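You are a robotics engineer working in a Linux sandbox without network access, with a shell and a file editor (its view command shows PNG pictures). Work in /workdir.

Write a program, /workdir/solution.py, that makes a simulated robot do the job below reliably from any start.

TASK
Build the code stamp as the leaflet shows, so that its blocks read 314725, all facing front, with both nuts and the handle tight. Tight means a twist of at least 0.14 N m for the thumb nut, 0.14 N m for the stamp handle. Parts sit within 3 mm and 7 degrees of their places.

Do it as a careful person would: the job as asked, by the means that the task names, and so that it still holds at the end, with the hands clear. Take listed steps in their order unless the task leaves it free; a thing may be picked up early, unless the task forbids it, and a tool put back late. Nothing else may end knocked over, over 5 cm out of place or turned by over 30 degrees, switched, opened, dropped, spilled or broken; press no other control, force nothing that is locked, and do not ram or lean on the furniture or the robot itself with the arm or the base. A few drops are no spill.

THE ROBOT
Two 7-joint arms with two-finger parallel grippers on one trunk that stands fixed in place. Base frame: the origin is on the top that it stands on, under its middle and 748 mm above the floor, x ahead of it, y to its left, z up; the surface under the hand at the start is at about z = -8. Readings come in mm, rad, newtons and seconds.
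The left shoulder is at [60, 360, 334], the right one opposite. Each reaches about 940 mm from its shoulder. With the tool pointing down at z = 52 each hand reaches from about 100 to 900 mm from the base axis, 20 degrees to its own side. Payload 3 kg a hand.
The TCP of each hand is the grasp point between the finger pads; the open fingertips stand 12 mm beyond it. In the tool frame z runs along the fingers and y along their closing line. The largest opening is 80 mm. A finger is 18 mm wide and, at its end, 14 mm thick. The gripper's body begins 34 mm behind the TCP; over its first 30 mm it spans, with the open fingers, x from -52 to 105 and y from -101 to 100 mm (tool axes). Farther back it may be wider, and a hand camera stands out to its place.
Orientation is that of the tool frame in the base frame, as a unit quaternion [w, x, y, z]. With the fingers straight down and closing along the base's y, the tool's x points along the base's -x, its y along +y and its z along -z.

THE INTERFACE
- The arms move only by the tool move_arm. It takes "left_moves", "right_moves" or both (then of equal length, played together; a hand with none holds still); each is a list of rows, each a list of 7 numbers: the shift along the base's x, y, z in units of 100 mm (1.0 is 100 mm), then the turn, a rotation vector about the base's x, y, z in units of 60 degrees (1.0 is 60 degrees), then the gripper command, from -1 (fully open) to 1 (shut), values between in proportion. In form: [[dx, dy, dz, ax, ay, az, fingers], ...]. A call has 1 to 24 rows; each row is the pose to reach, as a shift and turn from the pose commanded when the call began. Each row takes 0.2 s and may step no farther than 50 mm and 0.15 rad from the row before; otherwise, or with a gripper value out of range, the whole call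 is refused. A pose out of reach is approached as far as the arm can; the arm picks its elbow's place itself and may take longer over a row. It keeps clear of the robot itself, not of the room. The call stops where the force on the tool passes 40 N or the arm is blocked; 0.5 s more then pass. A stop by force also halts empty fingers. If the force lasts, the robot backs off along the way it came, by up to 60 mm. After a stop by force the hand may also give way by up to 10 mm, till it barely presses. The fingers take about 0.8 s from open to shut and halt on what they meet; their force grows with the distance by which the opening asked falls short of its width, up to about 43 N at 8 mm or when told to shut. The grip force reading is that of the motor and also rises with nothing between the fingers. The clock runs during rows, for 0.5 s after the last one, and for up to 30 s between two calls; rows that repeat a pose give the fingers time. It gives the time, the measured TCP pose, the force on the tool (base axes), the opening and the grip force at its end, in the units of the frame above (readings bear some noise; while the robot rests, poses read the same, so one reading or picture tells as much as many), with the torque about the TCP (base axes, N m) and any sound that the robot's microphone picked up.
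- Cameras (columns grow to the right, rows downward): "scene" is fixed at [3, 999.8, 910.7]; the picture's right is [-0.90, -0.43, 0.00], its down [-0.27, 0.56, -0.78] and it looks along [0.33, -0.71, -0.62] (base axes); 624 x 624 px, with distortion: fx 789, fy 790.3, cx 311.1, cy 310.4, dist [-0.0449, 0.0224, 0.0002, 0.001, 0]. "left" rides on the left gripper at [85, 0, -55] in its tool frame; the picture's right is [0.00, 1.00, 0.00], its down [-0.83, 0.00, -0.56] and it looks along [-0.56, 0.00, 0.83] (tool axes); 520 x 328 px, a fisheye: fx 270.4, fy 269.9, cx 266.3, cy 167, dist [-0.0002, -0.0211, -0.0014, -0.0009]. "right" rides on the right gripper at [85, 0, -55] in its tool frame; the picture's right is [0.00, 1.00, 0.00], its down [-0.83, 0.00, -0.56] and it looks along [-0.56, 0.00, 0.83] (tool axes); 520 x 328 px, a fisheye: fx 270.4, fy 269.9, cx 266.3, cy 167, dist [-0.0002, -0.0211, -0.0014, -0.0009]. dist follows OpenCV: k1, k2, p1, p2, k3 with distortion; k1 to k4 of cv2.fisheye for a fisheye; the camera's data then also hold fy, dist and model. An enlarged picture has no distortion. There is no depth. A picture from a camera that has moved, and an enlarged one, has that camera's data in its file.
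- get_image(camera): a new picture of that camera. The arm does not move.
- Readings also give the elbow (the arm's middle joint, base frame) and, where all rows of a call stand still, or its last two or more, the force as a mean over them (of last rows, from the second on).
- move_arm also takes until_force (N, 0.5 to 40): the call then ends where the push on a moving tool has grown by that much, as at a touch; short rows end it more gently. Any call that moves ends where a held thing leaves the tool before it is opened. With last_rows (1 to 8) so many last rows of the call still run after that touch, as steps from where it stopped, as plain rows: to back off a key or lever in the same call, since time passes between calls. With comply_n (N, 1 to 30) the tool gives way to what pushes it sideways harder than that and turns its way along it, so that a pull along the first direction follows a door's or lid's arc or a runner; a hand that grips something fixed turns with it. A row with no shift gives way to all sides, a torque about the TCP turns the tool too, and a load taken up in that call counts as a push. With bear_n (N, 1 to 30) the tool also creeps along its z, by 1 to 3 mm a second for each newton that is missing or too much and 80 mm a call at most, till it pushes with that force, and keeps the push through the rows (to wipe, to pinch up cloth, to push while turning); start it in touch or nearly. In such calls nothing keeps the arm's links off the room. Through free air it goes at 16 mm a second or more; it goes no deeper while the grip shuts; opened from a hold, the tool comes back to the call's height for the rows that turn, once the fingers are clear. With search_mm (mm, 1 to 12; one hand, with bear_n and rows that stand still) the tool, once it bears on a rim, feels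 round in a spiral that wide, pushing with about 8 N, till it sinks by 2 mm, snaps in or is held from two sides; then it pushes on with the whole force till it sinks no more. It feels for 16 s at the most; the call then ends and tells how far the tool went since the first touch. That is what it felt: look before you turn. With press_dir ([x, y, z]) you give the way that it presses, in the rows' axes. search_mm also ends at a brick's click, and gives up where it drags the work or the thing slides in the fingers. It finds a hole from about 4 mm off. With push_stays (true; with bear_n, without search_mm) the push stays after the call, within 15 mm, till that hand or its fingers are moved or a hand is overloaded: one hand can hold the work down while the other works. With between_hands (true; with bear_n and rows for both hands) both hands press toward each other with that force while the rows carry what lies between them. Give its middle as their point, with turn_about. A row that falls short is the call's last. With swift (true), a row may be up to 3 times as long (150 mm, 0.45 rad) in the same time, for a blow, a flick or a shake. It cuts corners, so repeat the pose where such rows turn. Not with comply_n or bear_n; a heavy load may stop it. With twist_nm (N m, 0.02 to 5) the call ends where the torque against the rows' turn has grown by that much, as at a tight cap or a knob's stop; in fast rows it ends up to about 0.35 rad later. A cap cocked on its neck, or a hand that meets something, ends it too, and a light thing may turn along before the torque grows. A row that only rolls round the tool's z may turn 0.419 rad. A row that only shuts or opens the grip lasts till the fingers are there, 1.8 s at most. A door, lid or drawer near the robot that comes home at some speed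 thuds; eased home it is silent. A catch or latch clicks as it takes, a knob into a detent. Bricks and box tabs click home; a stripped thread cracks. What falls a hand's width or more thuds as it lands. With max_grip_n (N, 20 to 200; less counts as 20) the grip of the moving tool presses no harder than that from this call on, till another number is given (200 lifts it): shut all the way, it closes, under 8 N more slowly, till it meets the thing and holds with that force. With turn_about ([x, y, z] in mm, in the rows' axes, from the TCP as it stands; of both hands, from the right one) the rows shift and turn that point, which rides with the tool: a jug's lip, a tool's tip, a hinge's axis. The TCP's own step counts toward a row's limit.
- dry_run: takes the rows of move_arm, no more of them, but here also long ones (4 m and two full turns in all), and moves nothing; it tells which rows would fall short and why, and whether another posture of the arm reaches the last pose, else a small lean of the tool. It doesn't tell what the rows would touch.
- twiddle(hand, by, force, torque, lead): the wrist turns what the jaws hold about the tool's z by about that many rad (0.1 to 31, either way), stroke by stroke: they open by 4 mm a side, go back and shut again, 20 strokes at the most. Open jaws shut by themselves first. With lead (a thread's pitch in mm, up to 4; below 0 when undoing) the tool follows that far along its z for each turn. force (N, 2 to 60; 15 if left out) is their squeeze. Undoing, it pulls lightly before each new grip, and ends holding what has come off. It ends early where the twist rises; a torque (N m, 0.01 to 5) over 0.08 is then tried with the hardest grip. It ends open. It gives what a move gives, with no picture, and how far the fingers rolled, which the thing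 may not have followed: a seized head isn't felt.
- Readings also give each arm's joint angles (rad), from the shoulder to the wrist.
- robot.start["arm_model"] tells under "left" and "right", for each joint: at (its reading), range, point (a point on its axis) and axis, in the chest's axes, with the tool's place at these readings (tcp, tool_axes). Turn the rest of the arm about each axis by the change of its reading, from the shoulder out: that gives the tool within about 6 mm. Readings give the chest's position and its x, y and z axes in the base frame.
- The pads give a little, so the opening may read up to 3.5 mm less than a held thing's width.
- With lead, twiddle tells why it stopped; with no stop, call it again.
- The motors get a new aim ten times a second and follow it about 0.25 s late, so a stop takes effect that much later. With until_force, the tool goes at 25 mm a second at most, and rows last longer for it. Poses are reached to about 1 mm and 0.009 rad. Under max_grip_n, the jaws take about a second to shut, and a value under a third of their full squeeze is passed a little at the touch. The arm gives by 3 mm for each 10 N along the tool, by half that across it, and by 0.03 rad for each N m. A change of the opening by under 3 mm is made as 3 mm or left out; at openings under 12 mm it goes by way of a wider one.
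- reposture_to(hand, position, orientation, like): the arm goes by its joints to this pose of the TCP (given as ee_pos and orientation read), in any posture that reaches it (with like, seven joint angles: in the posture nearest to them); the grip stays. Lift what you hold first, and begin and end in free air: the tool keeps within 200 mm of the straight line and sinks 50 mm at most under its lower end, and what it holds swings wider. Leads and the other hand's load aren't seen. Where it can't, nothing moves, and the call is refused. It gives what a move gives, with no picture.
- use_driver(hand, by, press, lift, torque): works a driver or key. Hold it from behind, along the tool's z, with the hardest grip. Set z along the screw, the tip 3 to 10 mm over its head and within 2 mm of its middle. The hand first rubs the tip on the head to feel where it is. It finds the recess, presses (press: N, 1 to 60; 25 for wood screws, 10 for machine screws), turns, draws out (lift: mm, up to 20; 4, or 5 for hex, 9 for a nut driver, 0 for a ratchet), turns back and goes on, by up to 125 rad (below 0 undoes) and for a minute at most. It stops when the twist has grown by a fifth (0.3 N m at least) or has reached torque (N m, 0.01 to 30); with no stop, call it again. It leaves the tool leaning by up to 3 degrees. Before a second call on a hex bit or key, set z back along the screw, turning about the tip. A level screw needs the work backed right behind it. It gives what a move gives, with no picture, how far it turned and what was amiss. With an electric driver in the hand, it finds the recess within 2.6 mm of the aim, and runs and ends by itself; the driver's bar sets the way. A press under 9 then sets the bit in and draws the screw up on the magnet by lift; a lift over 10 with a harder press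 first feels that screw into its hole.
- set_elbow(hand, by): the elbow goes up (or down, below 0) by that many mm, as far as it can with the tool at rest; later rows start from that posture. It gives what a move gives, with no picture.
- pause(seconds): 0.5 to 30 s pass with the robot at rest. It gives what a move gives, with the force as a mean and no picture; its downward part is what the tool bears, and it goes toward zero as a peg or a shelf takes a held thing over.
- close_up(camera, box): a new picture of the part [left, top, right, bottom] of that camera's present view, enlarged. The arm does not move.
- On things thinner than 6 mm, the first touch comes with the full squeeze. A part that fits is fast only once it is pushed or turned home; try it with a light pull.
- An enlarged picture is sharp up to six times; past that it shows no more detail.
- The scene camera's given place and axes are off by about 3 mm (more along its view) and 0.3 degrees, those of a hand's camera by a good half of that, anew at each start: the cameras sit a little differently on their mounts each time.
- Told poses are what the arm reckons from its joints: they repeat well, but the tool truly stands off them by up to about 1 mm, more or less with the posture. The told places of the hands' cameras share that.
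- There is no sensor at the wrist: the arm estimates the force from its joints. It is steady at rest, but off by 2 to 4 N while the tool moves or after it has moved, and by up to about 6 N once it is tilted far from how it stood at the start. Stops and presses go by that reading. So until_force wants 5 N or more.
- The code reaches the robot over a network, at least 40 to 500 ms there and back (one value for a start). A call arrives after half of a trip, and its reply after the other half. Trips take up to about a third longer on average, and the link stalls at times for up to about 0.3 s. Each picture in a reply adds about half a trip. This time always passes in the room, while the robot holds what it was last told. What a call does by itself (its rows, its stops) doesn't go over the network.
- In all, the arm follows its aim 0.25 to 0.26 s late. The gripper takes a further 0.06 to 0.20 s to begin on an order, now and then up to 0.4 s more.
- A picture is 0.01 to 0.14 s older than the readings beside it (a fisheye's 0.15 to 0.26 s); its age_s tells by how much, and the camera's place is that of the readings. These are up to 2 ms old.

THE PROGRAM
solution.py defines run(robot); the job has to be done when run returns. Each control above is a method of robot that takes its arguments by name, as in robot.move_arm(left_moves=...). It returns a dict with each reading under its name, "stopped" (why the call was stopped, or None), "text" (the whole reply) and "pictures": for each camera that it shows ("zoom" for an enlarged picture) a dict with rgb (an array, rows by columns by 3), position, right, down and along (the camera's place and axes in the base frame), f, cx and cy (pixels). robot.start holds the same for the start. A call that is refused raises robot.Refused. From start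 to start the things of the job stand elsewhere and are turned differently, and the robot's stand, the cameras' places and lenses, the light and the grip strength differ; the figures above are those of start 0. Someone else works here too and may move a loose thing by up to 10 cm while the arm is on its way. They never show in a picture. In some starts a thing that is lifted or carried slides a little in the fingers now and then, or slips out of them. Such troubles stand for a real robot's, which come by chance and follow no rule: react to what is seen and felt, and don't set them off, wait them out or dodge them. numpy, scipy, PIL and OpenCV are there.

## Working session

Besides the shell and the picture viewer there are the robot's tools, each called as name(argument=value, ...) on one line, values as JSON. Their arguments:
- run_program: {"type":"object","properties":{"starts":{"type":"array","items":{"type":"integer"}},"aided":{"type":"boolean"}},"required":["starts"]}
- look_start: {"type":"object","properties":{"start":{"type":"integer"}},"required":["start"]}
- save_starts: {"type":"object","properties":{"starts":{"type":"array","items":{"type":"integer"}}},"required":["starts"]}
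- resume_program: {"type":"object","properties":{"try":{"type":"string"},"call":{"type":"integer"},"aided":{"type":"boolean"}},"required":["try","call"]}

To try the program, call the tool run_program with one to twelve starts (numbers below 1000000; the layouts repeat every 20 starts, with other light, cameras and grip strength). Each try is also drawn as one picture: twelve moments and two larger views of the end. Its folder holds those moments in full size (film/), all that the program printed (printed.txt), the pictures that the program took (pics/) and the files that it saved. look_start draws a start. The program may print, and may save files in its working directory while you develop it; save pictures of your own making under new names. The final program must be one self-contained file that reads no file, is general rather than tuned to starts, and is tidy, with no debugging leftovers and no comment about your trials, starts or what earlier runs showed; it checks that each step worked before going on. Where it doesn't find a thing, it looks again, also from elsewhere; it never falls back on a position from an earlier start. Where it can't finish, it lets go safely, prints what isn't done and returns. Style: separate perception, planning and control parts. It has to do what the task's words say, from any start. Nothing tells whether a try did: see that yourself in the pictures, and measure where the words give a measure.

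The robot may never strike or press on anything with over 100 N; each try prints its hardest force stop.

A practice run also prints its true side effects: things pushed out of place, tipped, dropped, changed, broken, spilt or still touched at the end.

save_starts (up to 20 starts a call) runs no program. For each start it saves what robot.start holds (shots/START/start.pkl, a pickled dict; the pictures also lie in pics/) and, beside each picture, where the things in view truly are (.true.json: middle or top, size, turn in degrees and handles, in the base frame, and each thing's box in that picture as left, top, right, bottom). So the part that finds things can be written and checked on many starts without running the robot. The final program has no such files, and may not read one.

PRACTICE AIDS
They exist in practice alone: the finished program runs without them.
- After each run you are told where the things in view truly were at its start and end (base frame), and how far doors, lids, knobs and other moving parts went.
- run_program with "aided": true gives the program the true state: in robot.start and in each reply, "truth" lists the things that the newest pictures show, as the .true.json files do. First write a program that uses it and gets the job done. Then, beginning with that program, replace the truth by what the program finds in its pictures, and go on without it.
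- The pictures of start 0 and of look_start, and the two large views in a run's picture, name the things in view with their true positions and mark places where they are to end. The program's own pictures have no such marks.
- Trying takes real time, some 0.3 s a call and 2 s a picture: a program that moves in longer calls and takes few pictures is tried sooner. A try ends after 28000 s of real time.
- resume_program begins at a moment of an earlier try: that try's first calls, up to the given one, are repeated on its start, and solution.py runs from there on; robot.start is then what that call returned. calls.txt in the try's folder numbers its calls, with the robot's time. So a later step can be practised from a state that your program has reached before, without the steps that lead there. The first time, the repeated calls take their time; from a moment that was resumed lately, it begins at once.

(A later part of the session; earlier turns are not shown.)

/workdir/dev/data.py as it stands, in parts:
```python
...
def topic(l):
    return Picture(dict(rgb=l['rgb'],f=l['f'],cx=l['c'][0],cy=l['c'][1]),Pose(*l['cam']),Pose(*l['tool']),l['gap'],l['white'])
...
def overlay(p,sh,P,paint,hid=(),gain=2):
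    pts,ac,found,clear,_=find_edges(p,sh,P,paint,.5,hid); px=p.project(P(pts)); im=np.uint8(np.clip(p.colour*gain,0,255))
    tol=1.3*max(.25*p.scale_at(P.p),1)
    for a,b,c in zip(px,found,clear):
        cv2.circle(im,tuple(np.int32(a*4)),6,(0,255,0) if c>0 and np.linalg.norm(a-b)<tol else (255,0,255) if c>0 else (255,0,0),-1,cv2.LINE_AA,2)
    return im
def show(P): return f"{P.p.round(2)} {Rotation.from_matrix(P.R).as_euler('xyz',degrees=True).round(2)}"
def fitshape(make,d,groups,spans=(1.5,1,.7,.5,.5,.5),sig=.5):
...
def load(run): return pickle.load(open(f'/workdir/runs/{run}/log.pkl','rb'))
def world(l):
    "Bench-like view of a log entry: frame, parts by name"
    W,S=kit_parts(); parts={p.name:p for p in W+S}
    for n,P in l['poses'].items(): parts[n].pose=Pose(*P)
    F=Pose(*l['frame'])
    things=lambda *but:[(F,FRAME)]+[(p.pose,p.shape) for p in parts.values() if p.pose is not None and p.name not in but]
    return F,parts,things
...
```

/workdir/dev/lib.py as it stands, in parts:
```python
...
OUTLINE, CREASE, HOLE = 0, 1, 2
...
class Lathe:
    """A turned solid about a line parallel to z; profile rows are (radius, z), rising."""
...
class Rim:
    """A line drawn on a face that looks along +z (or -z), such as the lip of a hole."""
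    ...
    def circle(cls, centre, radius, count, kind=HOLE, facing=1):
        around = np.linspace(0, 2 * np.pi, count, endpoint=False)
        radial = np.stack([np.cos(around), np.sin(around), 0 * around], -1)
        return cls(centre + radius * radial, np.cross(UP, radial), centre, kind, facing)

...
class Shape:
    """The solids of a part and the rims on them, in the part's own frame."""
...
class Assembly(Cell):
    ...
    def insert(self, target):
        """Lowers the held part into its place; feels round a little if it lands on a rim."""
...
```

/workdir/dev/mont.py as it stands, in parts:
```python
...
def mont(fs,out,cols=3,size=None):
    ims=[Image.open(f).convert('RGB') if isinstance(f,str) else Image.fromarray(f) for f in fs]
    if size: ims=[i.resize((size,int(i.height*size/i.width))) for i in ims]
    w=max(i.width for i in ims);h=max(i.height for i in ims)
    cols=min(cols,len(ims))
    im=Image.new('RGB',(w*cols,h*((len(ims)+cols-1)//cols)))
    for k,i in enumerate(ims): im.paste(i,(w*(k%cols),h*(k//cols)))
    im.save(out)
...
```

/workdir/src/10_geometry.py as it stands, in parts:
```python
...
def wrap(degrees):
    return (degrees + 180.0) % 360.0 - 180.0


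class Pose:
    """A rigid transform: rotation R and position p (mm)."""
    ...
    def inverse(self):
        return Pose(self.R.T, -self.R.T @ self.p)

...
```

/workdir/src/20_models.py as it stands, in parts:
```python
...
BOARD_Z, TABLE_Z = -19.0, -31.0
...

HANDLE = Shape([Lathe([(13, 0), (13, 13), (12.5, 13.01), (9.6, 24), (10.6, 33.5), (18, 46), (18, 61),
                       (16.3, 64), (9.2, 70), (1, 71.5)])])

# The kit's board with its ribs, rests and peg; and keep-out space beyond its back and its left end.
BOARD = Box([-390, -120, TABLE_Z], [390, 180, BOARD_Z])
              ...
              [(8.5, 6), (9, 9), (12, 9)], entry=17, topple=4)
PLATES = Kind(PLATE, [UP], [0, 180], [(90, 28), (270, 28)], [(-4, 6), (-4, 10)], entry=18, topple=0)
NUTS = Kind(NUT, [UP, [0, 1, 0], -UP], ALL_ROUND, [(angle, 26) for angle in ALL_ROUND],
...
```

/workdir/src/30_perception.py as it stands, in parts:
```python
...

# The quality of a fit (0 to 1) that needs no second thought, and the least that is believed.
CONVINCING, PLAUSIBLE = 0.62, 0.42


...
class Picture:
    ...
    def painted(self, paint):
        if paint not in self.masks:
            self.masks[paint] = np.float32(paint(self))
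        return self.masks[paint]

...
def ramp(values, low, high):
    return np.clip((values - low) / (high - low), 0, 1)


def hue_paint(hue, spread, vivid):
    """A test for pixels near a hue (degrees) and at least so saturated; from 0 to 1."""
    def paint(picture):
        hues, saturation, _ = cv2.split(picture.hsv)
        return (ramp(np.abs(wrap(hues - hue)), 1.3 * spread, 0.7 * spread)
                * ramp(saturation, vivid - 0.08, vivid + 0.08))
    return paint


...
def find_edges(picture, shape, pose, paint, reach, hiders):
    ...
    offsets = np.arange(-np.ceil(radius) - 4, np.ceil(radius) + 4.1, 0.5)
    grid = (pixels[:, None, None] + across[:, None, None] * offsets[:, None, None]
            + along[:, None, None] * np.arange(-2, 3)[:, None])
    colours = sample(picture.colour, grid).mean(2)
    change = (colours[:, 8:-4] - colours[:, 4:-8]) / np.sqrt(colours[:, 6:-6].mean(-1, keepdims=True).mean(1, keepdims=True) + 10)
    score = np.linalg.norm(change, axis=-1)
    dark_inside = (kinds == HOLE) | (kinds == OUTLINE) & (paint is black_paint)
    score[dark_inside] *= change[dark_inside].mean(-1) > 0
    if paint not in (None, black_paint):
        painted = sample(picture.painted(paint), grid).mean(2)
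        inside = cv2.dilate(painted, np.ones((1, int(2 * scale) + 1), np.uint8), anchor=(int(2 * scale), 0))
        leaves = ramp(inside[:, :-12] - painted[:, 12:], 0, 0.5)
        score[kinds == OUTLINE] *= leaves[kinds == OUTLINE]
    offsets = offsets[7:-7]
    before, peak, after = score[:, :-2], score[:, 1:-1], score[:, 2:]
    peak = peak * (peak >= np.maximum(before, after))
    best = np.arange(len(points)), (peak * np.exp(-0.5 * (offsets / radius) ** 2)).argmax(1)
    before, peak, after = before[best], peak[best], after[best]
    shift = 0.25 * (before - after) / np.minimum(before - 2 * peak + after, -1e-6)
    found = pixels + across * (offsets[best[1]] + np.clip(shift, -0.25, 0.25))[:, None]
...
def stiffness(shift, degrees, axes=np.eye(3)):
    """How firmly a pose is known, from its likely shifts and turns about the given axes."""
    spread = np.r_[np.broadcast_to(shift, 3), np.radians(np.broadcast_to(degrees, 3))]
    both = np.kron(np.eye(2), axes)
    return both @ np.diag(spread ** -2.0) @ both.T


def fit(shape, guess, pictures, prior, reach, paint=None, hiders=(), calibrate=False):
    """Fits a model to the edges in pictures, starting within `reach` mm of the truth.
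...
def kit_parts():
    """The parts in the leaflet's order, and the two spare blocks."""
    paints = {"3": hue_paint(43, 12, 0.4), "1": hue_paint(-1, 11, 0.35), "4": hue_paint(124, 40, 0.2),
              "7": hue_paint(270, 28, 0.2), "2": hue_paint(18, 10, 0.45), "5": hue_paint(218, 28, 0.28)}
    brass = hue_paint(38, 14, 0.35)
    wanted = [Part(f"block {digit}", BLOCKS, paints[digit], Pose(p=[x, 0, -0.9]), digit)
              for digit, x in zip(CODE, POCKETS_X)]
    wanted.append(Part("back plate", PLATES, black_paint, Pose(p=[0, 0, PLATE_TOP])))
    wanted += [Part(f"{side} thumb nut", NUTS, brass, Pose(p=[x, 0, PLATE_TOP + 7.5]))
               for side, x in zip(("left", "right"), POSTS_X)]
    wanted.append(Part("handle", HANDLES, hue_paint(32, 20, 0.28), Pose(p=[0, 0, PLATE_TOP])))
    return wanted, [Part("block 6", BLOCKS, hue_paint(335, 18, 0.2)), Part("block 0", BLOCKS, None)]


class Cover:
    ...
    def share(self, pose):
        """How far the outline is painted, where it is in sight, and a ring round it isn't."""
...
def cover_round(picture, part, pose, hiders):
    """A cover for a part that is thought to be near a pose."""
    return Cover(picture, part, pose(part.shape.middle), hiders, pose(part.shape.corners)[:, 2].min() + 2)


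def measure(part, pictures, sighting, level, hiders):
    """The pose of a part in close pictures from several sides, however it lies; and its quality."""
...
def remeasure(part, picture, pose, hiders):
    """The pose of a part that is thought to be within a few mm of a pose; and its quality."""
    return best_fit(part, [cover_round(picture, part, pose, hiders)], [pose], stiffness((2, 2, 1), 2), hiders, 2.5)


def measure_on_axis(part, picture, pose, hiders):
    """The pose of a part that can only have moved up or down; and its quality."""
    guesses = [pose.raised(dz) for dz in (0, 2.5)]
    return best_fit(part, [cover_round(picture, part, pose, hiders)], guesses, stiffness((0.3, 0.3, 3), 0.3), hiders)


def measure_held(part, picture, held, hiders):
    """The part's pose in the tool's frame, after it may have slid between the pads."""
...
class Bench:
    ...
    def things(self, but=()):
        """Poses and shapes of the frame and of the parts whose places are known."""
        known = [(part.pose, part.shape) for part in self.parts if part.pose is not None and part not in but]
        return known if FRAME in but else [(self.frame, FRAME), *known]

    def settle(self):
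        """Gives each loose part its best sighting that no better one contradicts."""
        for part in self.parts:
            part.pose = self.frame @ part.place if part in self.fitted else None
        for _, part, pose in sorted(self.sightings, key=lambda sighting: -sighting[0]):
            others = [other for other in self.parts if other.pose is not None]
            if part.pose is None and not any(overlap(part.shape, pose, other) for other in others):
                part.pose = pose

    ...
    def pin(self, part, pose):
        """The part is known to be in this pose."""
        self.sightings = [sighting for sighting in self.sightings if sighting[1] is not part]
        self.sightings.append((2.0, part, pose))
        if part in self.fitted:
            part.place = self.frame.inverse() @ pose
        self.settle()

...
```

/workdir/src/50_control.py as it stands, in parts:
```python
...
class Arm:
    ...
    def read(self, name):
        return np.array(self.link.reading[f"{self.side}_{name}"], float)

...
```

```bash
cd /workdir && cat dev/trace.py dev/build.py dev/data.py; cat /tmp/o.py; ls -la runs/025_start4; cat runs/025_start4/trace.txt | cut -c1-220
```

```text
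# dev shim: logs pictures and calls, checkpoints for resume
import pickle,time,sys,functools,os,traceback
np.set_printoptions(suppress=True,linewidth=200)
LOG=[]; CALLS=[0]; TRACE=open('trace.txt','w'); JOB=[None]
def say(*a):
    print(f"[{CALLS[0]}|{JOB[0].arms[0].link.reading['clock']:.0f}s]",*a,file=TRACE); TRACE.flush()
def show(P,rel=True):
    if rel and JOB[0].bench: P=JOB[0].bench.frame.inverse()@P
    return f"{P.p.round(1)}{Rotation.from_matrix(P.R).as_euler('xyz',degrees=True).round(1)}"
_call=Link.call
def call(self,control,**k):
    CALLS[0]+=1
    r=_call(self,control,**k)
    if control=='twiddle' or (control=='move_arm' and r['stopped'] and 'as was asked' not in r['stopped']):
        say(control,round(k.get('by',0),1),r['stopped'],[l for l in r['text'].split('\n') if not l.startswith(('left_','right_','chest','clock','stopped'))][:4] if control=='twiddle' else '',show(JOB[0].arm.pose) if JOB[0].arm else '',JOB[0].arm and JOB[0].arm.gap)
    if control=='dry_run' and 'fall short' in r['text']: say('  dry',r['text'][28:110])
    for l in r['text'].split('\n'):
        if 'sound' in l or 'heard' in l: say('SOUND',l[:150])
    return r
Link.call=call
_look=Arm.look
def look(self,points):
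    p=_look(self,points); j=JOB[0]; b=j.bench
    fr=sys._getframe(1)
    while fr and 'part' not in fr.f_locals: fr=fr.f_back
    LOG.append(dict(part=fr and fr.f_locals['part'].name,fitted=b and [q.name for q in b.fitted],tag=sys._getframe(2).f_code.co_name if sys._getframe(1).f_code.co_name=='view' else sys._getframe(1).f_code.co_name,call=CALLS[0],side=self.side,rgb=p.rgb,f=p.f,c=p.centre,cam=(p.camera.R,p.camera.p),tool=(p.tool.R,p.tool.p),gap=p.gap,white=p.white,
        frame=b and (b.frame.R,b.frame.p),poses=b and {q.name:(q.pose.R,q.pose.p) for q in b.parts if q.pose is not None},load=j.load and (j.load[0].name,j.load[1].tool.R,j.load[1].tool.p)))
    return p
Arm.look=look
def wrapf(name,fmt):
    f=globals()[name]
    def g(*a,**k):
        t=time.process_time(); r=f(*a,**k); say(f'  {name}#{len(LOG)-1}',fmt(a,r),f'{time.process_time()-t:.1f}s'); return r
    globals()[name]=g
wrapf('measure',lambda a,r:f"{a[0].name} {show(r[0])} q{r[1]:.2f}")
wrapf('remeasure',lambda a,r:f"{show(r[0])} d{(r[0].p-a[2].p).round(1)} q{r[1]:.2f}")
wrapf('measure_held',lambda a,r:f"d{show(a[2].inverse()@r[0],0)} q{r[1]:.2f} gap{a[1].gap}")
def wrapm(cls,name,fmt):
    f=getattr(cls,name)
    def g(self,*a,**k):
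        t=time.process_time(); F=JOB[0].bench and JOB[0].bench.frame; r=f(self,*a,**k); say(f' {name}',fmt(self,a,r,F),f'{time.process_time()-t:.1f}s'); return r
    setattr(cls,name,g)
wrapm(Cell,'calibrate',lambda s,a,r,F:f"{s.arm.side} {show(s.bench.frame,0)} mount{(s.arm.mount.R@s.arm.correction.p).round(2)}")
wrapm(Cell,'survey',lambda s,a,r,F:f"#{len(LOG)-1} {np.round(a)} "+' '.join(f"{p.name[-5:]}{s.bench.frame.local(p.middle).round().astype(int)}t{p.pose.tilt:.0f}" for p in s.bench.loose if p.pose is not None))
wrapm(Assembly,'plan',lambda s,a,r,F:r and f"{s.arm.side} final={r.final} cost{r.cost:.1f} w{r.grip.width} pick{np.round(split_axes((a[0].pose@r.grip.tool).R)[0])},{np.degrees(split_axes((a[0].pose@r.grip.tool).R)[1]).round()} place{np.round(split_axes((r.target@r.grip.tool).R)[0])},{np.degrees(split_axes((r.target@r.grip.tool).R)[1]).round()} target{show(r.target)}")
wrapm(Assembly,'measure_seat',lambda s,a,r,F:f"#{len(LOG)-1} {show(F.inverse()@s.bench.frame,0)}")
wrapm(Arm,'feel',lambda s,a,r,F:f"short {r:.1f} {(s.pose.p-a[0].p).round(1)} F{s.force} gap{s.gap} gf{s.read('finger_force')}")
_recover=Assembly.recover
def recover(self,*a):
    say('SETBACK',sys.exc_info()[1]); NSET[0]+=1
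    if NSET[0]>MAXSET: raise SystemExit
    return _recover(self,*a)
Assembly.recover=recover
P2=lambda P:None if P is None else (P.R,P.p)
U2=lambda t:None if t is None else Pose(*t)
def state(j):
    b=j.bench; ix=b.parts.index
    return dict(call=CALLS[0],frame=P2(b.frame),places=[P2(p.place) for p in b.parts],fitted=[ix(p) for p in b.fitted],sight=[(q,ix(p),P2(P)) for q,p,P in b.sightings],arm=j.arms.index(j.arm),
        arms=[dict(mount=P2(a.mount),correction=P2(a.correction),aim=P2(a.aim),white=a.white,opening=a.opening,aim_checks=a.aim_checks) for a in j.arms])
STATES={}
_persist=Assembly.persist; STEP=[0]; SKIP=[0]
def persist(self,step,part):
    STEP[0]+=1
    if STEP[0]<SKIP[0]: return
    STATES[round(self.arm.link.reading['clock'],1)]=dict(state(self),step=STEP[0]); say('=====',STEP[0],step.__name__,part.name)
    pickle.dump(STATES,open('states.pkl','wb'))
    if STEP[0]==STOP: raise SystemExit
    return _persist(self,step,part)
Assembly.persist=persist
wrapf('measure_on_axis',lambda a,r:f"{show(r[0])} q{r[1]:.2f}")
_init=Assembly.__init__
def init(self,robot):
    JOB[0]=self
    if robot.start['clock']>0:
        sts=pickle.load(open(RESUME+'/states.pkl','rb')); k=min(sts,key=lambda t:abs(t-robot.start['clock'])); S=sts[k]
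        assert abs(k-robot.start['clock'])<5,(k,robot.start['clock'])
        st=dict(robot.start); st['pictures']=LENS; st['arm_model']={n:{'point':[[60,y,0]],'range':[[-3.64774,2.07694]]*7} for n,y in (('left',360),('right',-360))}
        st.update({a:b for a,b in robot.pause(seconds=.5).items() if a!='pictures'}); robot.start=st; CALLS[0]=S['call']+1
        _init(self,robot); SKIP[0]=S.get('step',len(S['fitted'])+1)
        b=self.bench=Bench(U2(S['frame']))
        for p,P in zip(b.parts,S['places']): p.place=U2(P)
        b.fitted=[b.parts[i] for i in S['fitted']]; b.sightings=[(q,b.parts[i],U2(P)) for q,i,P in S['sight']]; b.settle()
        self.arm=self.arms[S['arm']]
        for a,d in zip(self.arms,S['arms']):
            for n,v in d.items(): setattr(a,n,U2(v) if isinstance(v,tuple) else v)
        self.prepare=lambda:None
    else:
        _init(self,robot); pickle.dump(robot.start['pictures'],open('lens.pkl','wb'))
Assembly.__init__=init
_run=run
def run(robot):
    global LENS
    if robot.start['clock']>0:
        LENS=pickle.load(open(RESUME+'/lens.pkl','rb')); pickle.dump(LENS,open('lens.pkl','wb'))
    try: _run(robot)
    except SystemExit: print('dev stop')
    except Exception: say(traceback.format_exc()); raise
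    finally: pickle.dump(LOG,open('log.pkl','wb'))
RESUME=None; STOP=None; MAXSET=8; NSET=[0]
import glob,sys
s=''.join(open(f).read() for f in sorted(glob.glob('/workdir/src/*.py')))
open('/workdir/dev/lib.py','w').write(s)
for f in sys.argv[1:]: s+='\n\n'+open(f).read()
open('/workdir/solution.py','w').write(s)
compile(s,'solution.py','exec')
print(len(s.splitlines()),'lines')
import pickle,sys,numpy as np
sys.path.insert(0,'/workdir/dev')
from lib import *
from mont import mont
def topic(l):
    return Picture(dict(rgb=l['rgb'],f=l['f'],cx=l['c'][0],cy=l['c'][1]),Pose(*l['cam']),Pose(*l['tool']),l['gap'],l['white'])
def loadlog(path):
    log,tr,F=pickle.load(open(path,'rb'))
    return log,tr,Pose(*F)
np.set_printoptions(suppress=True,linewidth=160)
def overlay(p,sh,P,paint,hid=(),gain=2):
    pts,ac,found,clear,_=find_edges(p,sh,P,paint,.5,hid); px=p.project(P(pts)); im=np.uint8(np.clip(p.colour*gain,0,255))
    tol=1.3*max(.25*p.scale_at(P.p),1)
    for a,b,c in zip(px,found,clear):
        cv2.circle(im,tuple(np.int32(a*4)),6,(0,255,0) if c>0 and np.linalg.norm(a-b)<tol else (255,0,255) if c>0 else (255,0,0),-1,cv2.LINE_AA,2)
    return im
def show(P): return f"{P.p.round(2)} {Rotation.from_matrix(P.R).as_euler('xyz',degrees=True).round(2)}"
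def fitshape(make,d,groups,spans=(1.5,1,.7,.5,.5,.5),sig=.5):
    "groups: [pose, pictures, paint, prior, hiders]"
    from scipy.spatial import cKDTree
    d=dict(d); keys=list(d)
    for span in spans:
        sh=make(d); sh2=[make({**d,k:d[k]+.01}) for k in keys]; J=[];r=[];W=[];tol=[]; n=6*len(groups)
        for gi,(P,pics,paint,prior,hid) in enumerate(groups):
            for p in pics:
                X,ac,found,clear,_=find_edges(p,sh,P,paint,span,hid)
                res=lambda P,X:((p.project(P(X))-found)*ac).sum(1)
                r0=res(P,X); j=np.zeros((len(X),n+len(keys)))
                for k in range(6): j[:,6*gi+k]=(res(P.nudged(np.eye(6)[k]*1e-4),X)-r0)/1e-4
                for k,s2 in enumerate(sh2):
                    X2=s2.edges(P.local(p.camera.p))[0]; dist,ix=cKDTree(X2).query(X); j[:,n+k]=np.where(dist<.1,(res(P,X2[ix])-r0)/.01,0)
                J.append(j);r.append(r0);W.append(clear);tol.append(np.full(len(X),max(.5*span*p.scale_at(P.p),1)))
        J=np.vstack(J);r,W,tol=map(np.concatenate,(r,W,tol)); x=np.zeros(J.shape[1]); pr=np.eye(len(x))/sig**2
        for gi,g in enumerate(groups): pr[6*gi:6*gi+6,6*gi:6*gi+6]=g[3]*10
        for _ in range(8):
            w=W/(1+((r+J@x)/tol)**2)**2; x=-np.linalg.solve(J.T@(J*w[:,None])+pr,J.T@(w*r))
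        for gi,g in enumerate(groups): g[0]=g[0].nudged(x[6*gi:6*gi+6])
        for k,key in enumerate(keys): d[key]+=x[n+k]
    print({k:round(float(v),2) for k,v in d.items()},'med',np.median(np.abs(r[W>0])).round(2))
    return d
def load(run): return pickle.load(open(f'/workdir/runs/{run}/log.pkl','rb'))
def world(l):
    "Bench-like view of a log entry: frame, parts by name"
    W,S=kit_parts(); parts={p.name:p for p in W+S}
    for n,P in l['poses'].items(): parts[n].pose=Pose(*P)
    F=Pose(*l['frame'])
    things=lambda *but:[(F,FRAME)]+[(p.pose,p.shape) for p in parts.values() if p.pose is not None and p.name not in but]
    return F,parts,things
def bright(p,gain=None):
    g=gain or 130/np.median(p.grey); return np.uint8(np.clip(p.colour*g,0,255))
RESUME='/workdir/runs/020_start4'; MAXSET=2
total 30312
drwxr-xr-x  2 agent agent     4096 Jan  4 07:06 .
drwxr-xr-x 28 agent agent     4096 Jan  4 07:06 ..
-rw-r--r--  1 agent agent     9082 Jan  1  1970 calls.txt
-rw-r--r--  1 agent agent  1057182 Jan  1  1970 film.png
-rw-r--r--  1 agent agent  2193065 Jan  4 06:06 lens.pkl
-rw-r--r--  1 agent agent 27639955 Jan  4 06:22 log.pkl
-rw-r--r--  1 agent agent     1070 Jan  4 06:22 printed.txt
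-rw-r--r--  1 agent agent    90074 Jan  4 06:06 solution.py
-rw-r--r--  1 agent agent    13977 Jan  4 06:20 states.pkl
-rw-r--r--  1 agent agent     6328 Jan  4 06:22 trace.txt
[299|455s] ===== 8 install left thumb nut
[307|463s]   measure#1 left thumb nut [159.3 -42.3 -11.3][-0.1 -0.   8.6] q0.93 0.8s
[309|463s]  plan left final=True cost0.7 w26 pick-91.0,[0. 0. 0.] place-100.0,[ 0.  0. -0.] target[-74.    0.   30.5][0. 0. 0.] 0.5s
[313|470s]   remeasure#2 [159.1 -42.2 -11.2][0.2 0.4 8.6] d[0.  0.2 0.1] q0.97 0.1s
[319|483s]  measure_seat #3 [-0.3 -0.6  0. ][ 0.   0.  -0.3] 0.3s
[322|486s]   measure_held#4 d[0.3 0.6 0.4][ 0.1  0.2 -0. ] q0.75 gap25.1 0.7s
[324|491s]  feel short 8.8 [-0.1  0.6  8.7] F[ 0.5 -1.8  1. ] gap25.1 gf28.4 0.0s
[327|493s]   measure_on_axis#5 [-74.4  -0.   37.1][0.3 0.2 0.1] q0.93 0.2s
[328|546s] twiddle 15.1 None ['fingers rolled: 15.08', 'strokes: 6'] [-74.6   0.1  40.6][179.8   0.7  20.5] 40.0
[330|548s]   measure_on_axis#6 [-74.3   0.1  34.7][ 0.2 -0.3  0.1] q0.82 0.2s
[331|609s] twiddle 15.1 None ['fingers rolled: 15.08', 'strokes: 6'] [-74.7  -0.4  38.1][-179.1    1.4   56.1] 38.9
[333|610s]   measure_on_axis#7 [-74.6  -0.1  32.5][ 0.3 -0.4  0.1] q0.86 0.2s
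[334|640s] twiddle 7.7 None ['fingers rolled: 7.697', 'strokes: 4'] [-73.5  -0.4  37.7][180.    1.  -25.3] 38.9
[336|641s]   measure_on_axis#8 [-73.8  -0.4  31.4][ 0.1 -0.4  0. ] q0.84 0.2s
[339|645s]   remeasure#9 [-73.7  -0.7  31.3][-0.7 -0.6  0. ] d[-0.4 -0.1 -0.1] q0.86 0.1s
[339|645s] ===== 9 install right thumb nut
[340|645s]   dry row 8, 9, 10 (row 8: joint 7 at its end (1 is at the shoulder); short by 17.0 mm a
[346|653s]   dry row 3 (row 3: the arm would meet the robot's body; short by 22.0 mm and 0.14 rad; 
[350|658s]   measure#11 right thumb nut [219.4 -40.8 -10.7][-0.1 -0.   3.8] q0.89 0.6s
[352|658s]  plan left final=True cost1.2 w26 pick-126.0,[0. 0. 0.] place-145.0,[ 0.  0. -0.] target[74.   0.  30.5][  0.   0. -15.] 0.3s
[356|665s]   remeasure#12 [219.9 -41.1 -11.6][0.4 0.2 3.8] d[-0.2 -0.5 -0.9] q0.97 0.1s
[362|677s]  measure_seat #13 [ 0.2 -0.8 -0. ][ 0.  -0.  -0.2] 0.3s
[365|680s]   measure_held#14 d[ 0.6 -0.3 -0.1][ 0.1  0.1 -0. ] q0.81 gap24.8 0.7s
[367|686s]  feel short 8.9 [ 0.4 -0.1  8.9] F[-0.7 -1.4  1.6] gap24.8 gf28.8 0.0s
[370|688s]   measure_on_axis#15 [74.   0.8 37. ][  0.2   0.1 -15.1] q0.90 0.2s
[371|740s] twiddle 15.1 None ['fingers rolled: 15.08', 'strokes: 6'] [73.3 -0.2 41.6][-179.8    0.2  -24.2] 38.9
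[373|742s]   measure_on_axis#16 [73.5 -0.2 35.2][ -0.1  -0.3 -15.2] q0.91 0.2s
[374|802s] twiddle 15.1 None ['fingers rolled: 15.08', 'strokes: 6'] [73.1  0.  39.7][179.4  -0.2  11.6] 38.9
[376|803s]   measure_on_axis#17 [73.6 -0.1 33. ][  0.   -0.3 -15.2] q0.98 0.2s
[377|852s] twiddle 10.5 None ['fingers rolled: 10.507', 'strokes: 5'] [72.7  0.6 38. ][179.8   0.5 128.9] 38.9
[379|853s]   measure_on_axis#18 [73.2  0.1 30.6][  0.1  -0.  -15.2] q0.92 0.2s
[382|856s]   remeasure#19 [73.4  0.4 30.8][  0.3   0.2 -15.1] d[ 0.3 -0.2  0.3] q0.97 0.1s
[382|856s] ===== 10 tighten right thumb nut
[387|861s]   remeasure#20 [73.3  0.2 30.6][0.2 0.4 0. ] d[-0.1  0.1 -0.3] q0.97 0.1s
[389|879s] twiddle 12.6 the twist at the wrist rose to the torque asked for ['fingers rolled: 0.733', 'strokes: 2'] [72.7  0.4 36.8][-179.9   -0.1  155. ] 40.0
[391|880s]   measure_on_axis#21 [73.3  0.  30.6][0.1 0.3 0. ] q0.96 0.2s
[392|882s] ===== 11 tighten left thumb nut
[397|887s]   remeasure#22 [-74.8   0.6  31.3][ 0.1  0.5 -0.1] d[1.2 1.2 0.1] q0.97 0.1s
[399|934s] twiddle 12.6 the twist at the wrist rose to the torque asked for ['fingers rolled: 7.505', 'strokes: 5'] [-74.6   0.5  38.8][179.9  -0.5 129.3] 40.0
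[401|935s]   measure_on_axis#23 [-74.4   0.4  30.6][-0.1  0.  -0. ] q0.92 0.2s
[402|937s] ===== 12 tighten right thumb nut
[407|942s]   remeasure#24 [73.2  0.2 30.7][0.3 0.4 0.1] d[0.2 0.1 0.1] q0.97 0.1s
[409|972s] twiddle 12.6 the twist at the wrist rose to the torque asked for ['fingers rolled: 3.578', 'strokes: 4'] [72.6  0.9 37.8][179.8  -0.2 123.6] 38.9
[411|973s]   measure_on_axis#25 [73.1  0.1 30.8][0.2 0.1 0. ] q0.87 0.2s
[412|976s] ===== 13 tighten left thumb nut
[417|980s]   remeasure#26 [-75.1   0.8  31.1][ 0.1  0.5 -0.1] d[0.4 0.7 0.5] q0.97 0.1s
[419|995s] twiddle 12.6 the twist at the wrist rose to the torque asked for ['fingers rolled: 0.035', 'strokes: 2'] [-74.3   0.3  37.1][180.   -0.1 160.1] 38.9
[421|996s]   measure_on_axis#27 [-74.8   0.5  30.7][0.2 0.  0. ] q0.96 0.2s
[422|998s] ===== 14 install handle
[427|1003s]   dry row 2, 3, 4 (row 2: the arm would meet the other arm; short by 5.0 mm and 0.052 ra
[428|1003s]   dry row 3, 4, 5 (row 3: the arm is stretched; short by 15.0 mm and 0.279 rad; another 
[429|1003s]   dry row 3, 4, 5 (row 3: the arm would meet the other arm; short by 7.0 mm and 0.157 ra
[433|1008s]   measure#29 handle [294.4 -38.9 -18.3][  0.1   0.  174.1] q0.76 0.6s
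[434|1008s]   dry row 3, 4 (row 3: the arm is stretched; short by 7.0 mm and 0.122 rad; another post
[436|1008s]  plan left final=True cost2.0 w36 pick-151.0,[-0. -0.  0.] place-130.0,[ 0.  0. -0.] target[ 0.7 -0.3 22.7][   0.    0. -165.] 0.4s
[441|1018s]   remeasure#30 [294.6 -38.8 -18. ][ -1.2  -0.6 174.5] d[ 0.1 -0.2  0.3] q0.73 0.1s
[447|1030s]  measure_seat #31 [0. 0. 0.][0. 0. 0.] 0.2s
[450|1033s]   measure_held#32 d[0.2 0.1 0.7][ 0.2 -0.5  0. ] q0.47 gap34.6 1.1s
[452|1039s]  feel short 7.1 [0.4 0.1 7.1] F[-1.2  1.2  1.6] gap34.6 gf29.2 0.0s
[455|1041s]   measure_on_axis#33 [-0.3  0.7 27. ][  -0.4   -0.3 -165.1] q0.47 0.4s
[456|1096s] twiddle 15.1 None ['fingers rolled: 15.08', 'strokes: 6'] [-0.8  0.2 82.5][179.6  -0.8  -9.8] 53.7
[456|1096s] Traceback (most recent call last):
  File "solution.py", line 1908, in run
    try: _run(robot)
         ~~~~^^^^^^^
  File "solution.py", line 1808, in run
    assembly.build()
    ~~~~~~~~~~~~~~^^
  File "solution.py", line 1800, in build
    self.persist(self.install, handle)
    ~~~~~~~~~~~~^^^^^^^^^^^^^^^^^^^^^^
  File "solution.py", line 1881, in persist
    return _persist(self,step,part)
  File "solution.py", line 1785, in persist
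    if step(part):
       ~~~~^^^^^^
  File "solution.py", line 1775, in install
    self.run_down(part)
    ~~~~~~~~~~~~~^^^^^^
  File "solution.py", line 1701, in run_down
    height = self.thread_height(part)
  File "solution.py", line 1689, in thread_height
    guess = Pose(part.pose.R, goal.p).at_height(part.pose.p[2])
                 ^^^^^^^^^^^
AttributeError: 'NoneType' object has no attribute 'R'
```

```bash
cd /workdir && cat dev/mont.py && python3 dev/build.py && cat > /tmp/a.py <<'E'
import sys; sys.path.insert(0,'/workdir/dev')
from data import *
L=load('025_start4')
ims=[]
for i in (28,29,30,31,32,33):
    l=L[i]; p=topic(l); F,parts,things=world(l); h=parts['handle']
    if l['load']: P=p.tool@Pose(*l['load'][1:]).inverse()
    else: P=h.pose
    print(i,l['tag'],show(F.inverse()@P))
    if i in(32,33):
        P,s,_=fit(HANDLE,P,[p],stiffness((.5,.5,3),.5),2.5,h.paint,things('handle')); print(s,cover_round(p,h,P,things('handle')).share(P))
    ims.append(overlay(p,HANDLE,P,h.paint,things('handle'),130/np.median(p.grey)))
    if i>=32: ims.append(np.uint8(np.dstack([p.painted(h.paint)*255]*3)))
mont(ims,'/tmp/m.png',4)
E
python3 /tmp/a.py
```

```text
import sys
from PIL import Image
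def mont(fs,out,cols=3,size=None):
    ims=[Image.open(f).convert('RGB') if isinstance(f,str) else Image.fromarray(f) for f in fs]
    if size: ims=[i.resize((size,int(i.height*size/i.width))) for i in ims]
    w=max(i.width for i in ims);h=max(i.height for i in ims)
    cols=min(cols,len(ims))
    im=Image.new('RGB',(w*cols,h*((len(ims)+cols-1)//cols)))
    for k,i in enumerate(ims): im.paste(i,(w*(k%cols),h*(k//cols)))
    im.save(out)
if __name__=='__main__':
    mont(sys.argv[3:],sys.argv[1],int(sys.argv[2]))
1811 lines
28 inspect [295.66 -39.13 -20.86] [ 1.86  0.08 84.66]
29 inspect [295.66 -39.13 -20.86] [ 1.86  0.08 84.66]
30 reach_round [294.4  -38.86 -18.27] [  0.09   0.02 174.15]
31 measure_seat [ 0.83 45.46 62.05] [  -0.25    0.03 -165.23]
32 measure_load [-0.25  0.51 40.91] [   0.21   -0.04 -165.02]
0.5714285714285714 0.8825269937515259
33 thread_height [-0.44  0.82 27.67] [   0.04    0.1  -165.1 ]
0.5909090909090909 0.8719810247421265
```

View /tmp/m.png

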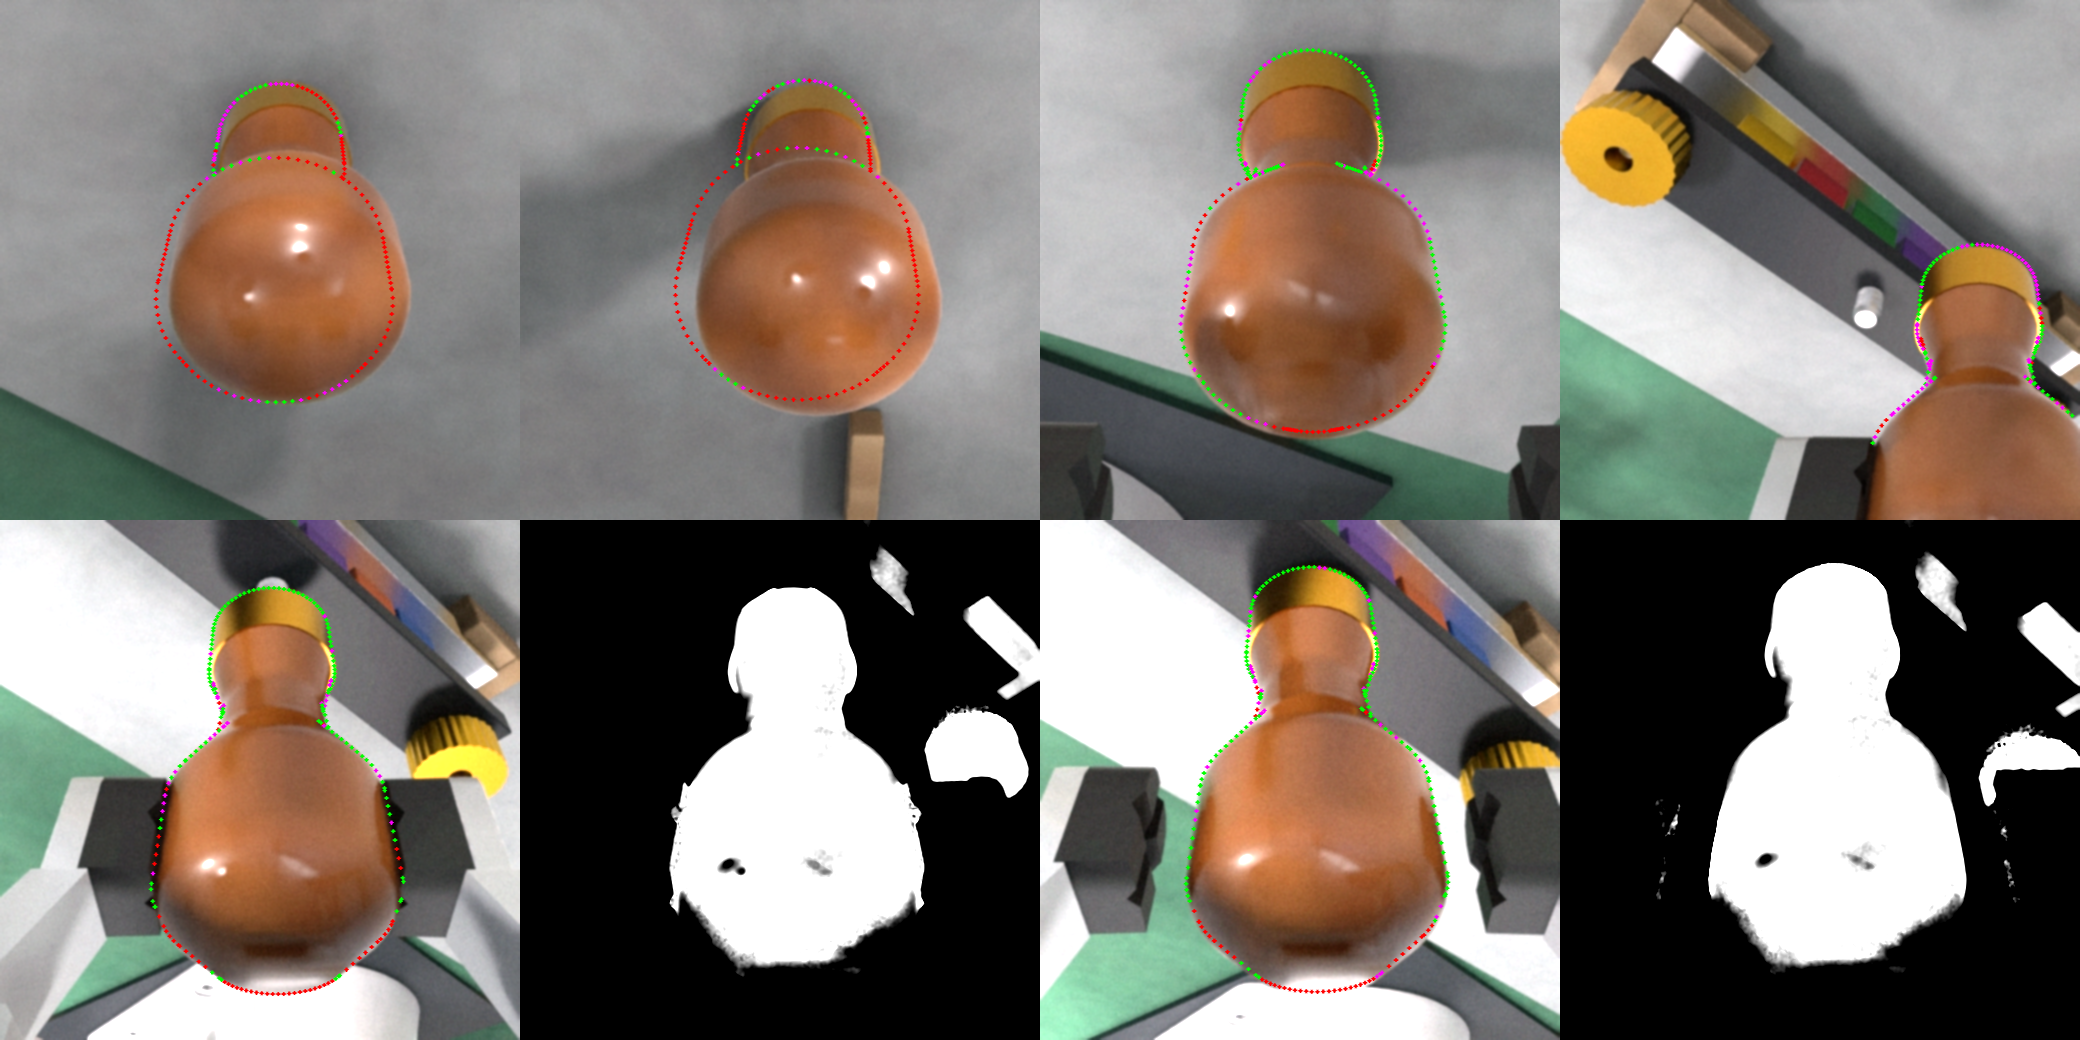

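```bash
cd /workdir && cat > /tmp/a.py <<'E'
import sys; sys.path.insert(0,'/workdir/dev')
from data import *
import lib
L=load('025_start4')
def make(d):
    return Shape([Lathe([(d['r0'], 0), (d['r0'], d['z0']), (d['r1'], d['z0']+.01), (d['r2'], d['z2']), (d['r3'], d['z3']), (d['r4'], d['z4']), (d['r4'], d['z5']),
                       (d['r6'], 64), (d['r7'], 70), (1, 71.5)])],[Rim.circle(np.array([0,0,d['z0']]),d['r0'],54,CREASE)])
d=dict(r0=13,z0=13,r1=12.5,r2=9.6,z2=24,r3=10.6,z3=33.5,r4=18,z4=46,z5=61,r6=16.3,r7=9.2)
G=[]
for ii in ((28,29,30),(31,),(32,),(33,)):
    l=L[ii[-1]]; p=topic(l); F,parts,things=world(l); h=parts['handle']
    P=p.tool@Pose(*l['load'][1:]).inverse() if l['load'] else h.pose
    G.append([P,[topic(L[i]) for i in ii],None,stiffness(1,.5),things('handle')])
d=fitshape(make,d,G,spans=(1,.7,.5,.5,.5,.5))
ims=[]
for g in G:
    print(show(F.inverse()@g[0]))
    for p in g[1]: ims.append(overlay(p,make(d),g[0],None,g[4],130/np.median(p.grey)))
mont(ims,'/tmp/m.png',3)
E
python3 /tmp/a.py; cat shots/4/pics/*left*.true.json | head -c 1500
```

```text
{'r0': 13.07, 'z0': 12.82, 'r1': 12.3, 'r2': 9.27, 'z2': 24.31, 'r3': 10.58, 'z3': 33.34, 'r4': 17.86, 'z4': 45.89, 'z5': 60.65, 'r6': 16.75, 'r7': 9.89} med 0.59
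[294.54 -38.95 -17.86] [ -0.1    0.04 174.19]
[ 0.62 44.96 62.73] [   0.48   -0.55 -165.22]
[-0.3   0.13 41.31] [   0.62   -0.58 -164.99]
[-0.54  0.91 27.61] [  -0.26   -0.21 -165.1 ]
{"time_s": 0.0, "things": [{"name": "number one block", "centre": [272.0, 182.0, 25.0], "size": [17.0, 24.0, 32.0], "yaw": -85.0, "tilt": 0, "foot_top_z": [9.0, 41.0], "box": [271, -127, 286, -123]}, {"name": "number two block", "centre": [198.0, 226.0, 25.0], "size": [17.0, 24.0, 32.0], "yaw": -85.0, "tilt": 0, "foot_top_z": [9.0, 41.0]}, {"name": "number three block", "centre": [280.0, 82.0, 25.0], "size": [17.0, 24.0, 32.0], "yaw": -85.0, "tilt": 0, "foot_top_z": [9.0, 41.0], "box": [182, -122, 207, -111]}, {"name": "number four block", "centre": [206.0, 126.0, 25.0], "size": [17.0, 24.0, 32.0], "yaw": -85.0, "tilt": 0, "foot_top_z": [9.0, 41.0]}, {"name": "number five block", "centre": [268.0, 232.0, 25.0], "size": [17.0, 24.0, 32.0], "yaw": -85.0, "tilt": 0, "foot_top_z": [9.0, 41.0], "box": [310, -124, 323, -121]}, {"name": "number seven block", "centre": [211.0, 76.0, 25.0], "size": [17.0, 24.0, 32.0], "yaw": -85.0, "tilt": 0, "foot_top_z": [9.0, 41.0]}, {"name": "back plate", "centre": [343.0, -294.0, 29.0], "size": [172.0, 28.0, 19.0], "yaw": -85.0, "tilt": 0, "foot_top_z": [19.0, 38.0], "box": [9, -44, 46, 0]}, {"name": "thumb nut", "centre": [247.0, -232.0, 17.0], "size": [26.0, 26.0, 15.0], "yaw": -85.0, "tilt": 0, "foot_top_z": [9.0, 24.0]}, {"name": "thumb nut", "centre": [252.0, -292.0, 17.0], "size": [26.0, 26.0, 15.0], "yaw": -85.0, "tilt": 0, "foot_top_z": [9.0, 24.0]}, {"name": "stamp handle", "centre": [258.0, -366.0, 45.0], "size": [36.0, 36.0, 71.0], "ya
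```

View /tmp/m.png

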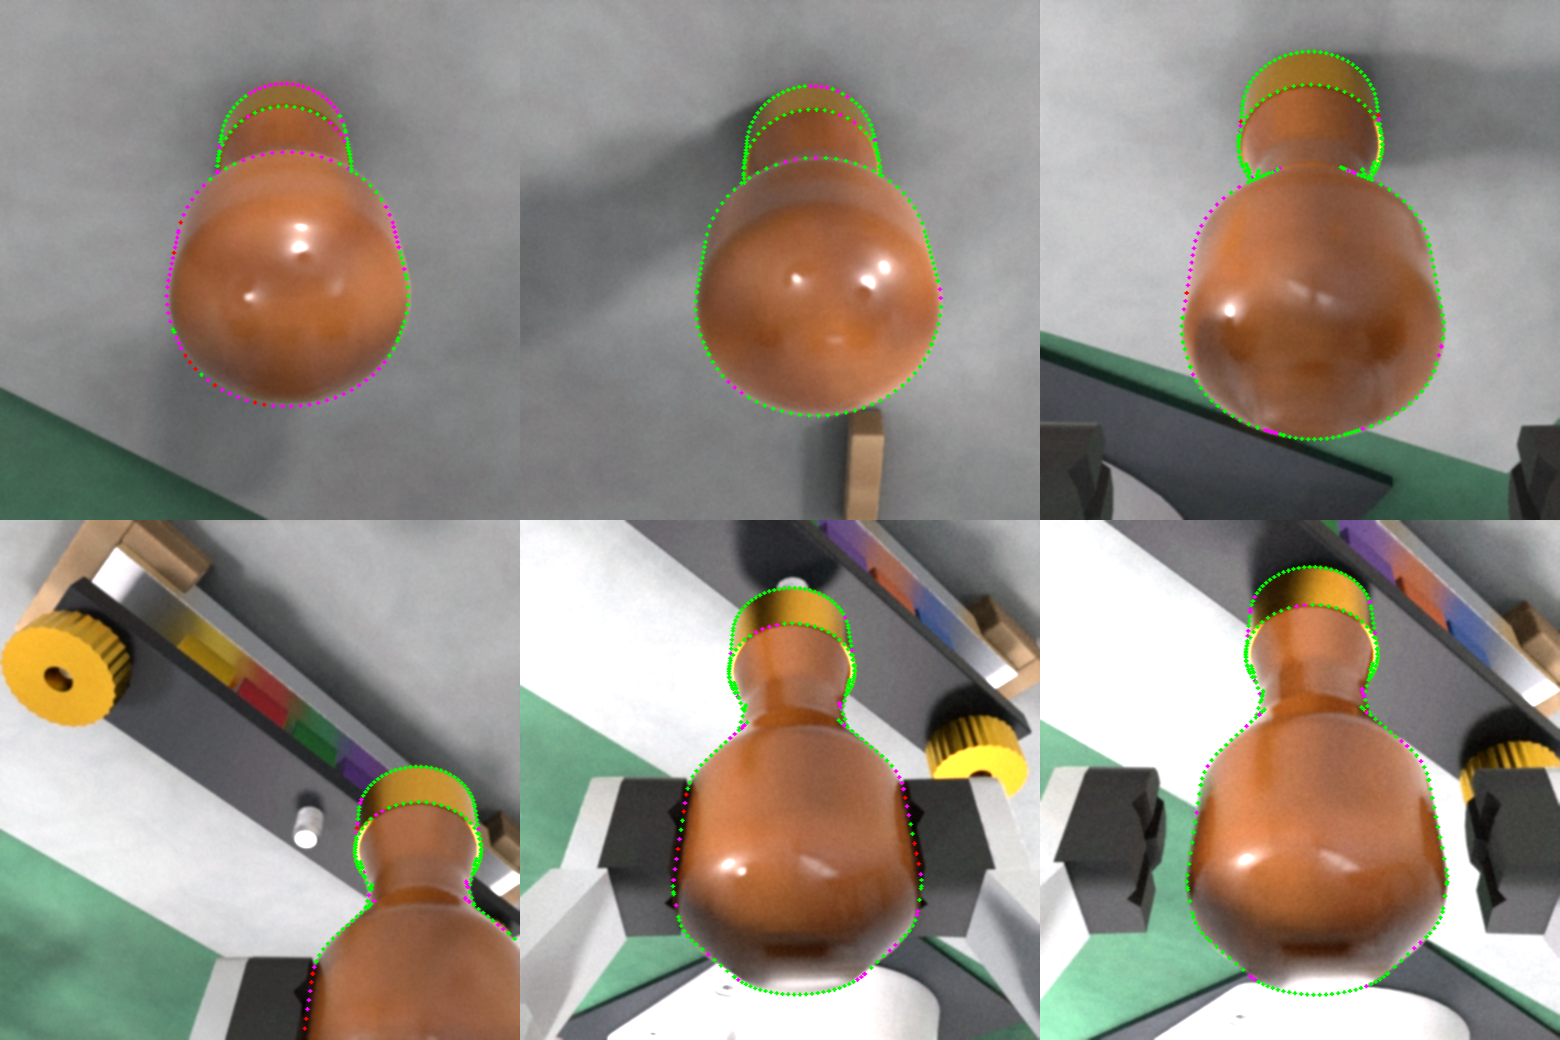

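```bash
cd /workdir && df -h . | tail -1 && du -sh runs && python3 - <<'E'
import re
def sub(f,a,b):
    s=open(f).read(); assert s.count(a)==1,(f,a,s.count(a)); open(f,'w').write(s.replace(a,b))
M,P,J,C='src/20_models.py','src/30_perception.py','src/60_job.py','src/50_control.py'
sub(M,'''HANDLE = Shape([Lathe([(13, 0), (13, 13), (12.5, 13.01), (9.6, 24), (10.6, 33.5), (18, 46), (18, 61),
                       (16.3, 64), (9.2, 70), (1, 71.5)])])''','''HANDLE = Shape(
    [Lathe([(13, 0), (13, 12.9), (12.3, 12.91), (9.3, 24.3), (10.6, 33.4), (17.9, 46), (17.9, 60.8),
            (16.6, 64), (9.7, 70), (1, 71.5)])],
    [Rim.circle(np.array([0, 0, 12.9]), 13, 54, CREASE)])''')
sub(M,"entry=18, topple=0)","entry=18, topple=28)")
sub(P,'''def hue_paint(hue, spread, vivid):
    """A test for pixels near a hue (degrees) and at least so saturated; from 0 to 1."""
    def paint(picture):
        hues, saturation, _ = cv2.split(picture.hsv)
        return (ramp(np.abs(wrap(hues - hue)), 1.3 * spread, 0.7 * spread)
                * ramp(saturation, vivid - 0.08, vivid + 0.08))
    return paint
''','''@dataclass(frozen=True)
class Hue:
    """A paint: rates pixels from 0 to 1 by how near they are to a hue (degrees), if vivid enough.

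    A glossy part mirrors the room along its outline, where edges count that much without paint.
    """

    hue: float
    spread: float
    vivid: float
    gloss: float = 0.0

    def __call__(self, picture):
        hues, saturation, _ = cv2.split(picture.hsv)
        return (ramp(np.abs(wrap(hues - self.hue)), 1.3 * self.spread, 0.7 * self.spread)
                * ramp(saturation, self.vivid - 0.08, self.vivid + 0.08))
''')
s=open(P).read().replace('hue_paint(32, 20, 0.28)','Hue(32, 20, 0.28, gloss=0.5)').replace('hue_paint(','Hue('); open(P,'w').write(s)
sub(P,"    if paint not in (None, black_paint):","    if isinstance(paint, Hue):")
sub(P,"leaves = ramp(inside[:, :-12] - painted[:, 12:], 0, 0.5)","leaves = np.maximum(ramp(inside[:, :-12] - painted[:, 12:], 0, 0.5), paint.gloss)")
sub(P,'''        for _, part, pose in sorted(self.sightings, key=lambda sighting: -sighting[0]):
            others = [other for other in self.parts if other.pose is not None]
''','''        for quality, part, pose in sorted(self.sightings, key=lambda sighting: -sighting[0]):
            others = [other for other in self.parts if other.pose is not None and quality < CERTAIN]
''')
sub(P,"self.sightings.append((2.0, part, pose))","self.sightings.append((CERTAIN, part, pose))")
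sub(P,'''# The quality of a fit (0 to 1) that needs no second thought, and the least that is believed.
CONVINCING, PLAUSIBLE = 0.62, 0.42
''','''# Qualities of a pose: known for sure, a fit that needs no second thought, the least that is believed.
CERTAIN, CONVINCING, PLAUSIBLE = 2.0, 0.62, 0.42
''')
E
cat > /tmp/a.py <<'E'
import sys; sys.path.insert(0,'/workdir/dev')
from data import *
L=load('025_start4')
l=L[29]; F,parts,things=world(l); h=parts['handle']
P,q=measure(h,[topic(L[28]),topic(L[29])],h.pose,F([0,0,BOARD_Z])[2],things('handle')); print(show(F.inverse()@P),q)
P,q=remeasure(h,topic(L[30]),P,things('handle')); print(show(F.inverse()@P),q)
l=L[32]; F,parts,things=world(l); p=topic(l); H,q=measure_held(h,p,Pose(*l['load'][1:]).inverse(),things('handle')); print(show(F.inverse()@p.tool@H),q)
l=L[33]; F,parts,things=world(l); p=topic(l); H,q=measure_on_axis(h,p,parts['handle'].pose,things('handle')); print(show(F.inverse()@H),q)
E
python3 dev/build.py; python3 /tmp/a.py
```

```text
/dev/vda        252G  1.7G   80G   3% /
203M	runs
1822 lines
[294.35 -38.99 -18.5 ] [  0.09   0.03 168.42] 0.846395791382403
[294.55 -38.77 -17.8 ] [ -0.54  -0.31 168.82] 0.8595910065395888
[-0.41  0.3  41.46] [   0.54   -0.5  -165.04] 0.7099256091117859
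[-0.61  0.98 27.72] [  -0.32   -0.23 -165.1 ] 0.7140403269302278
```

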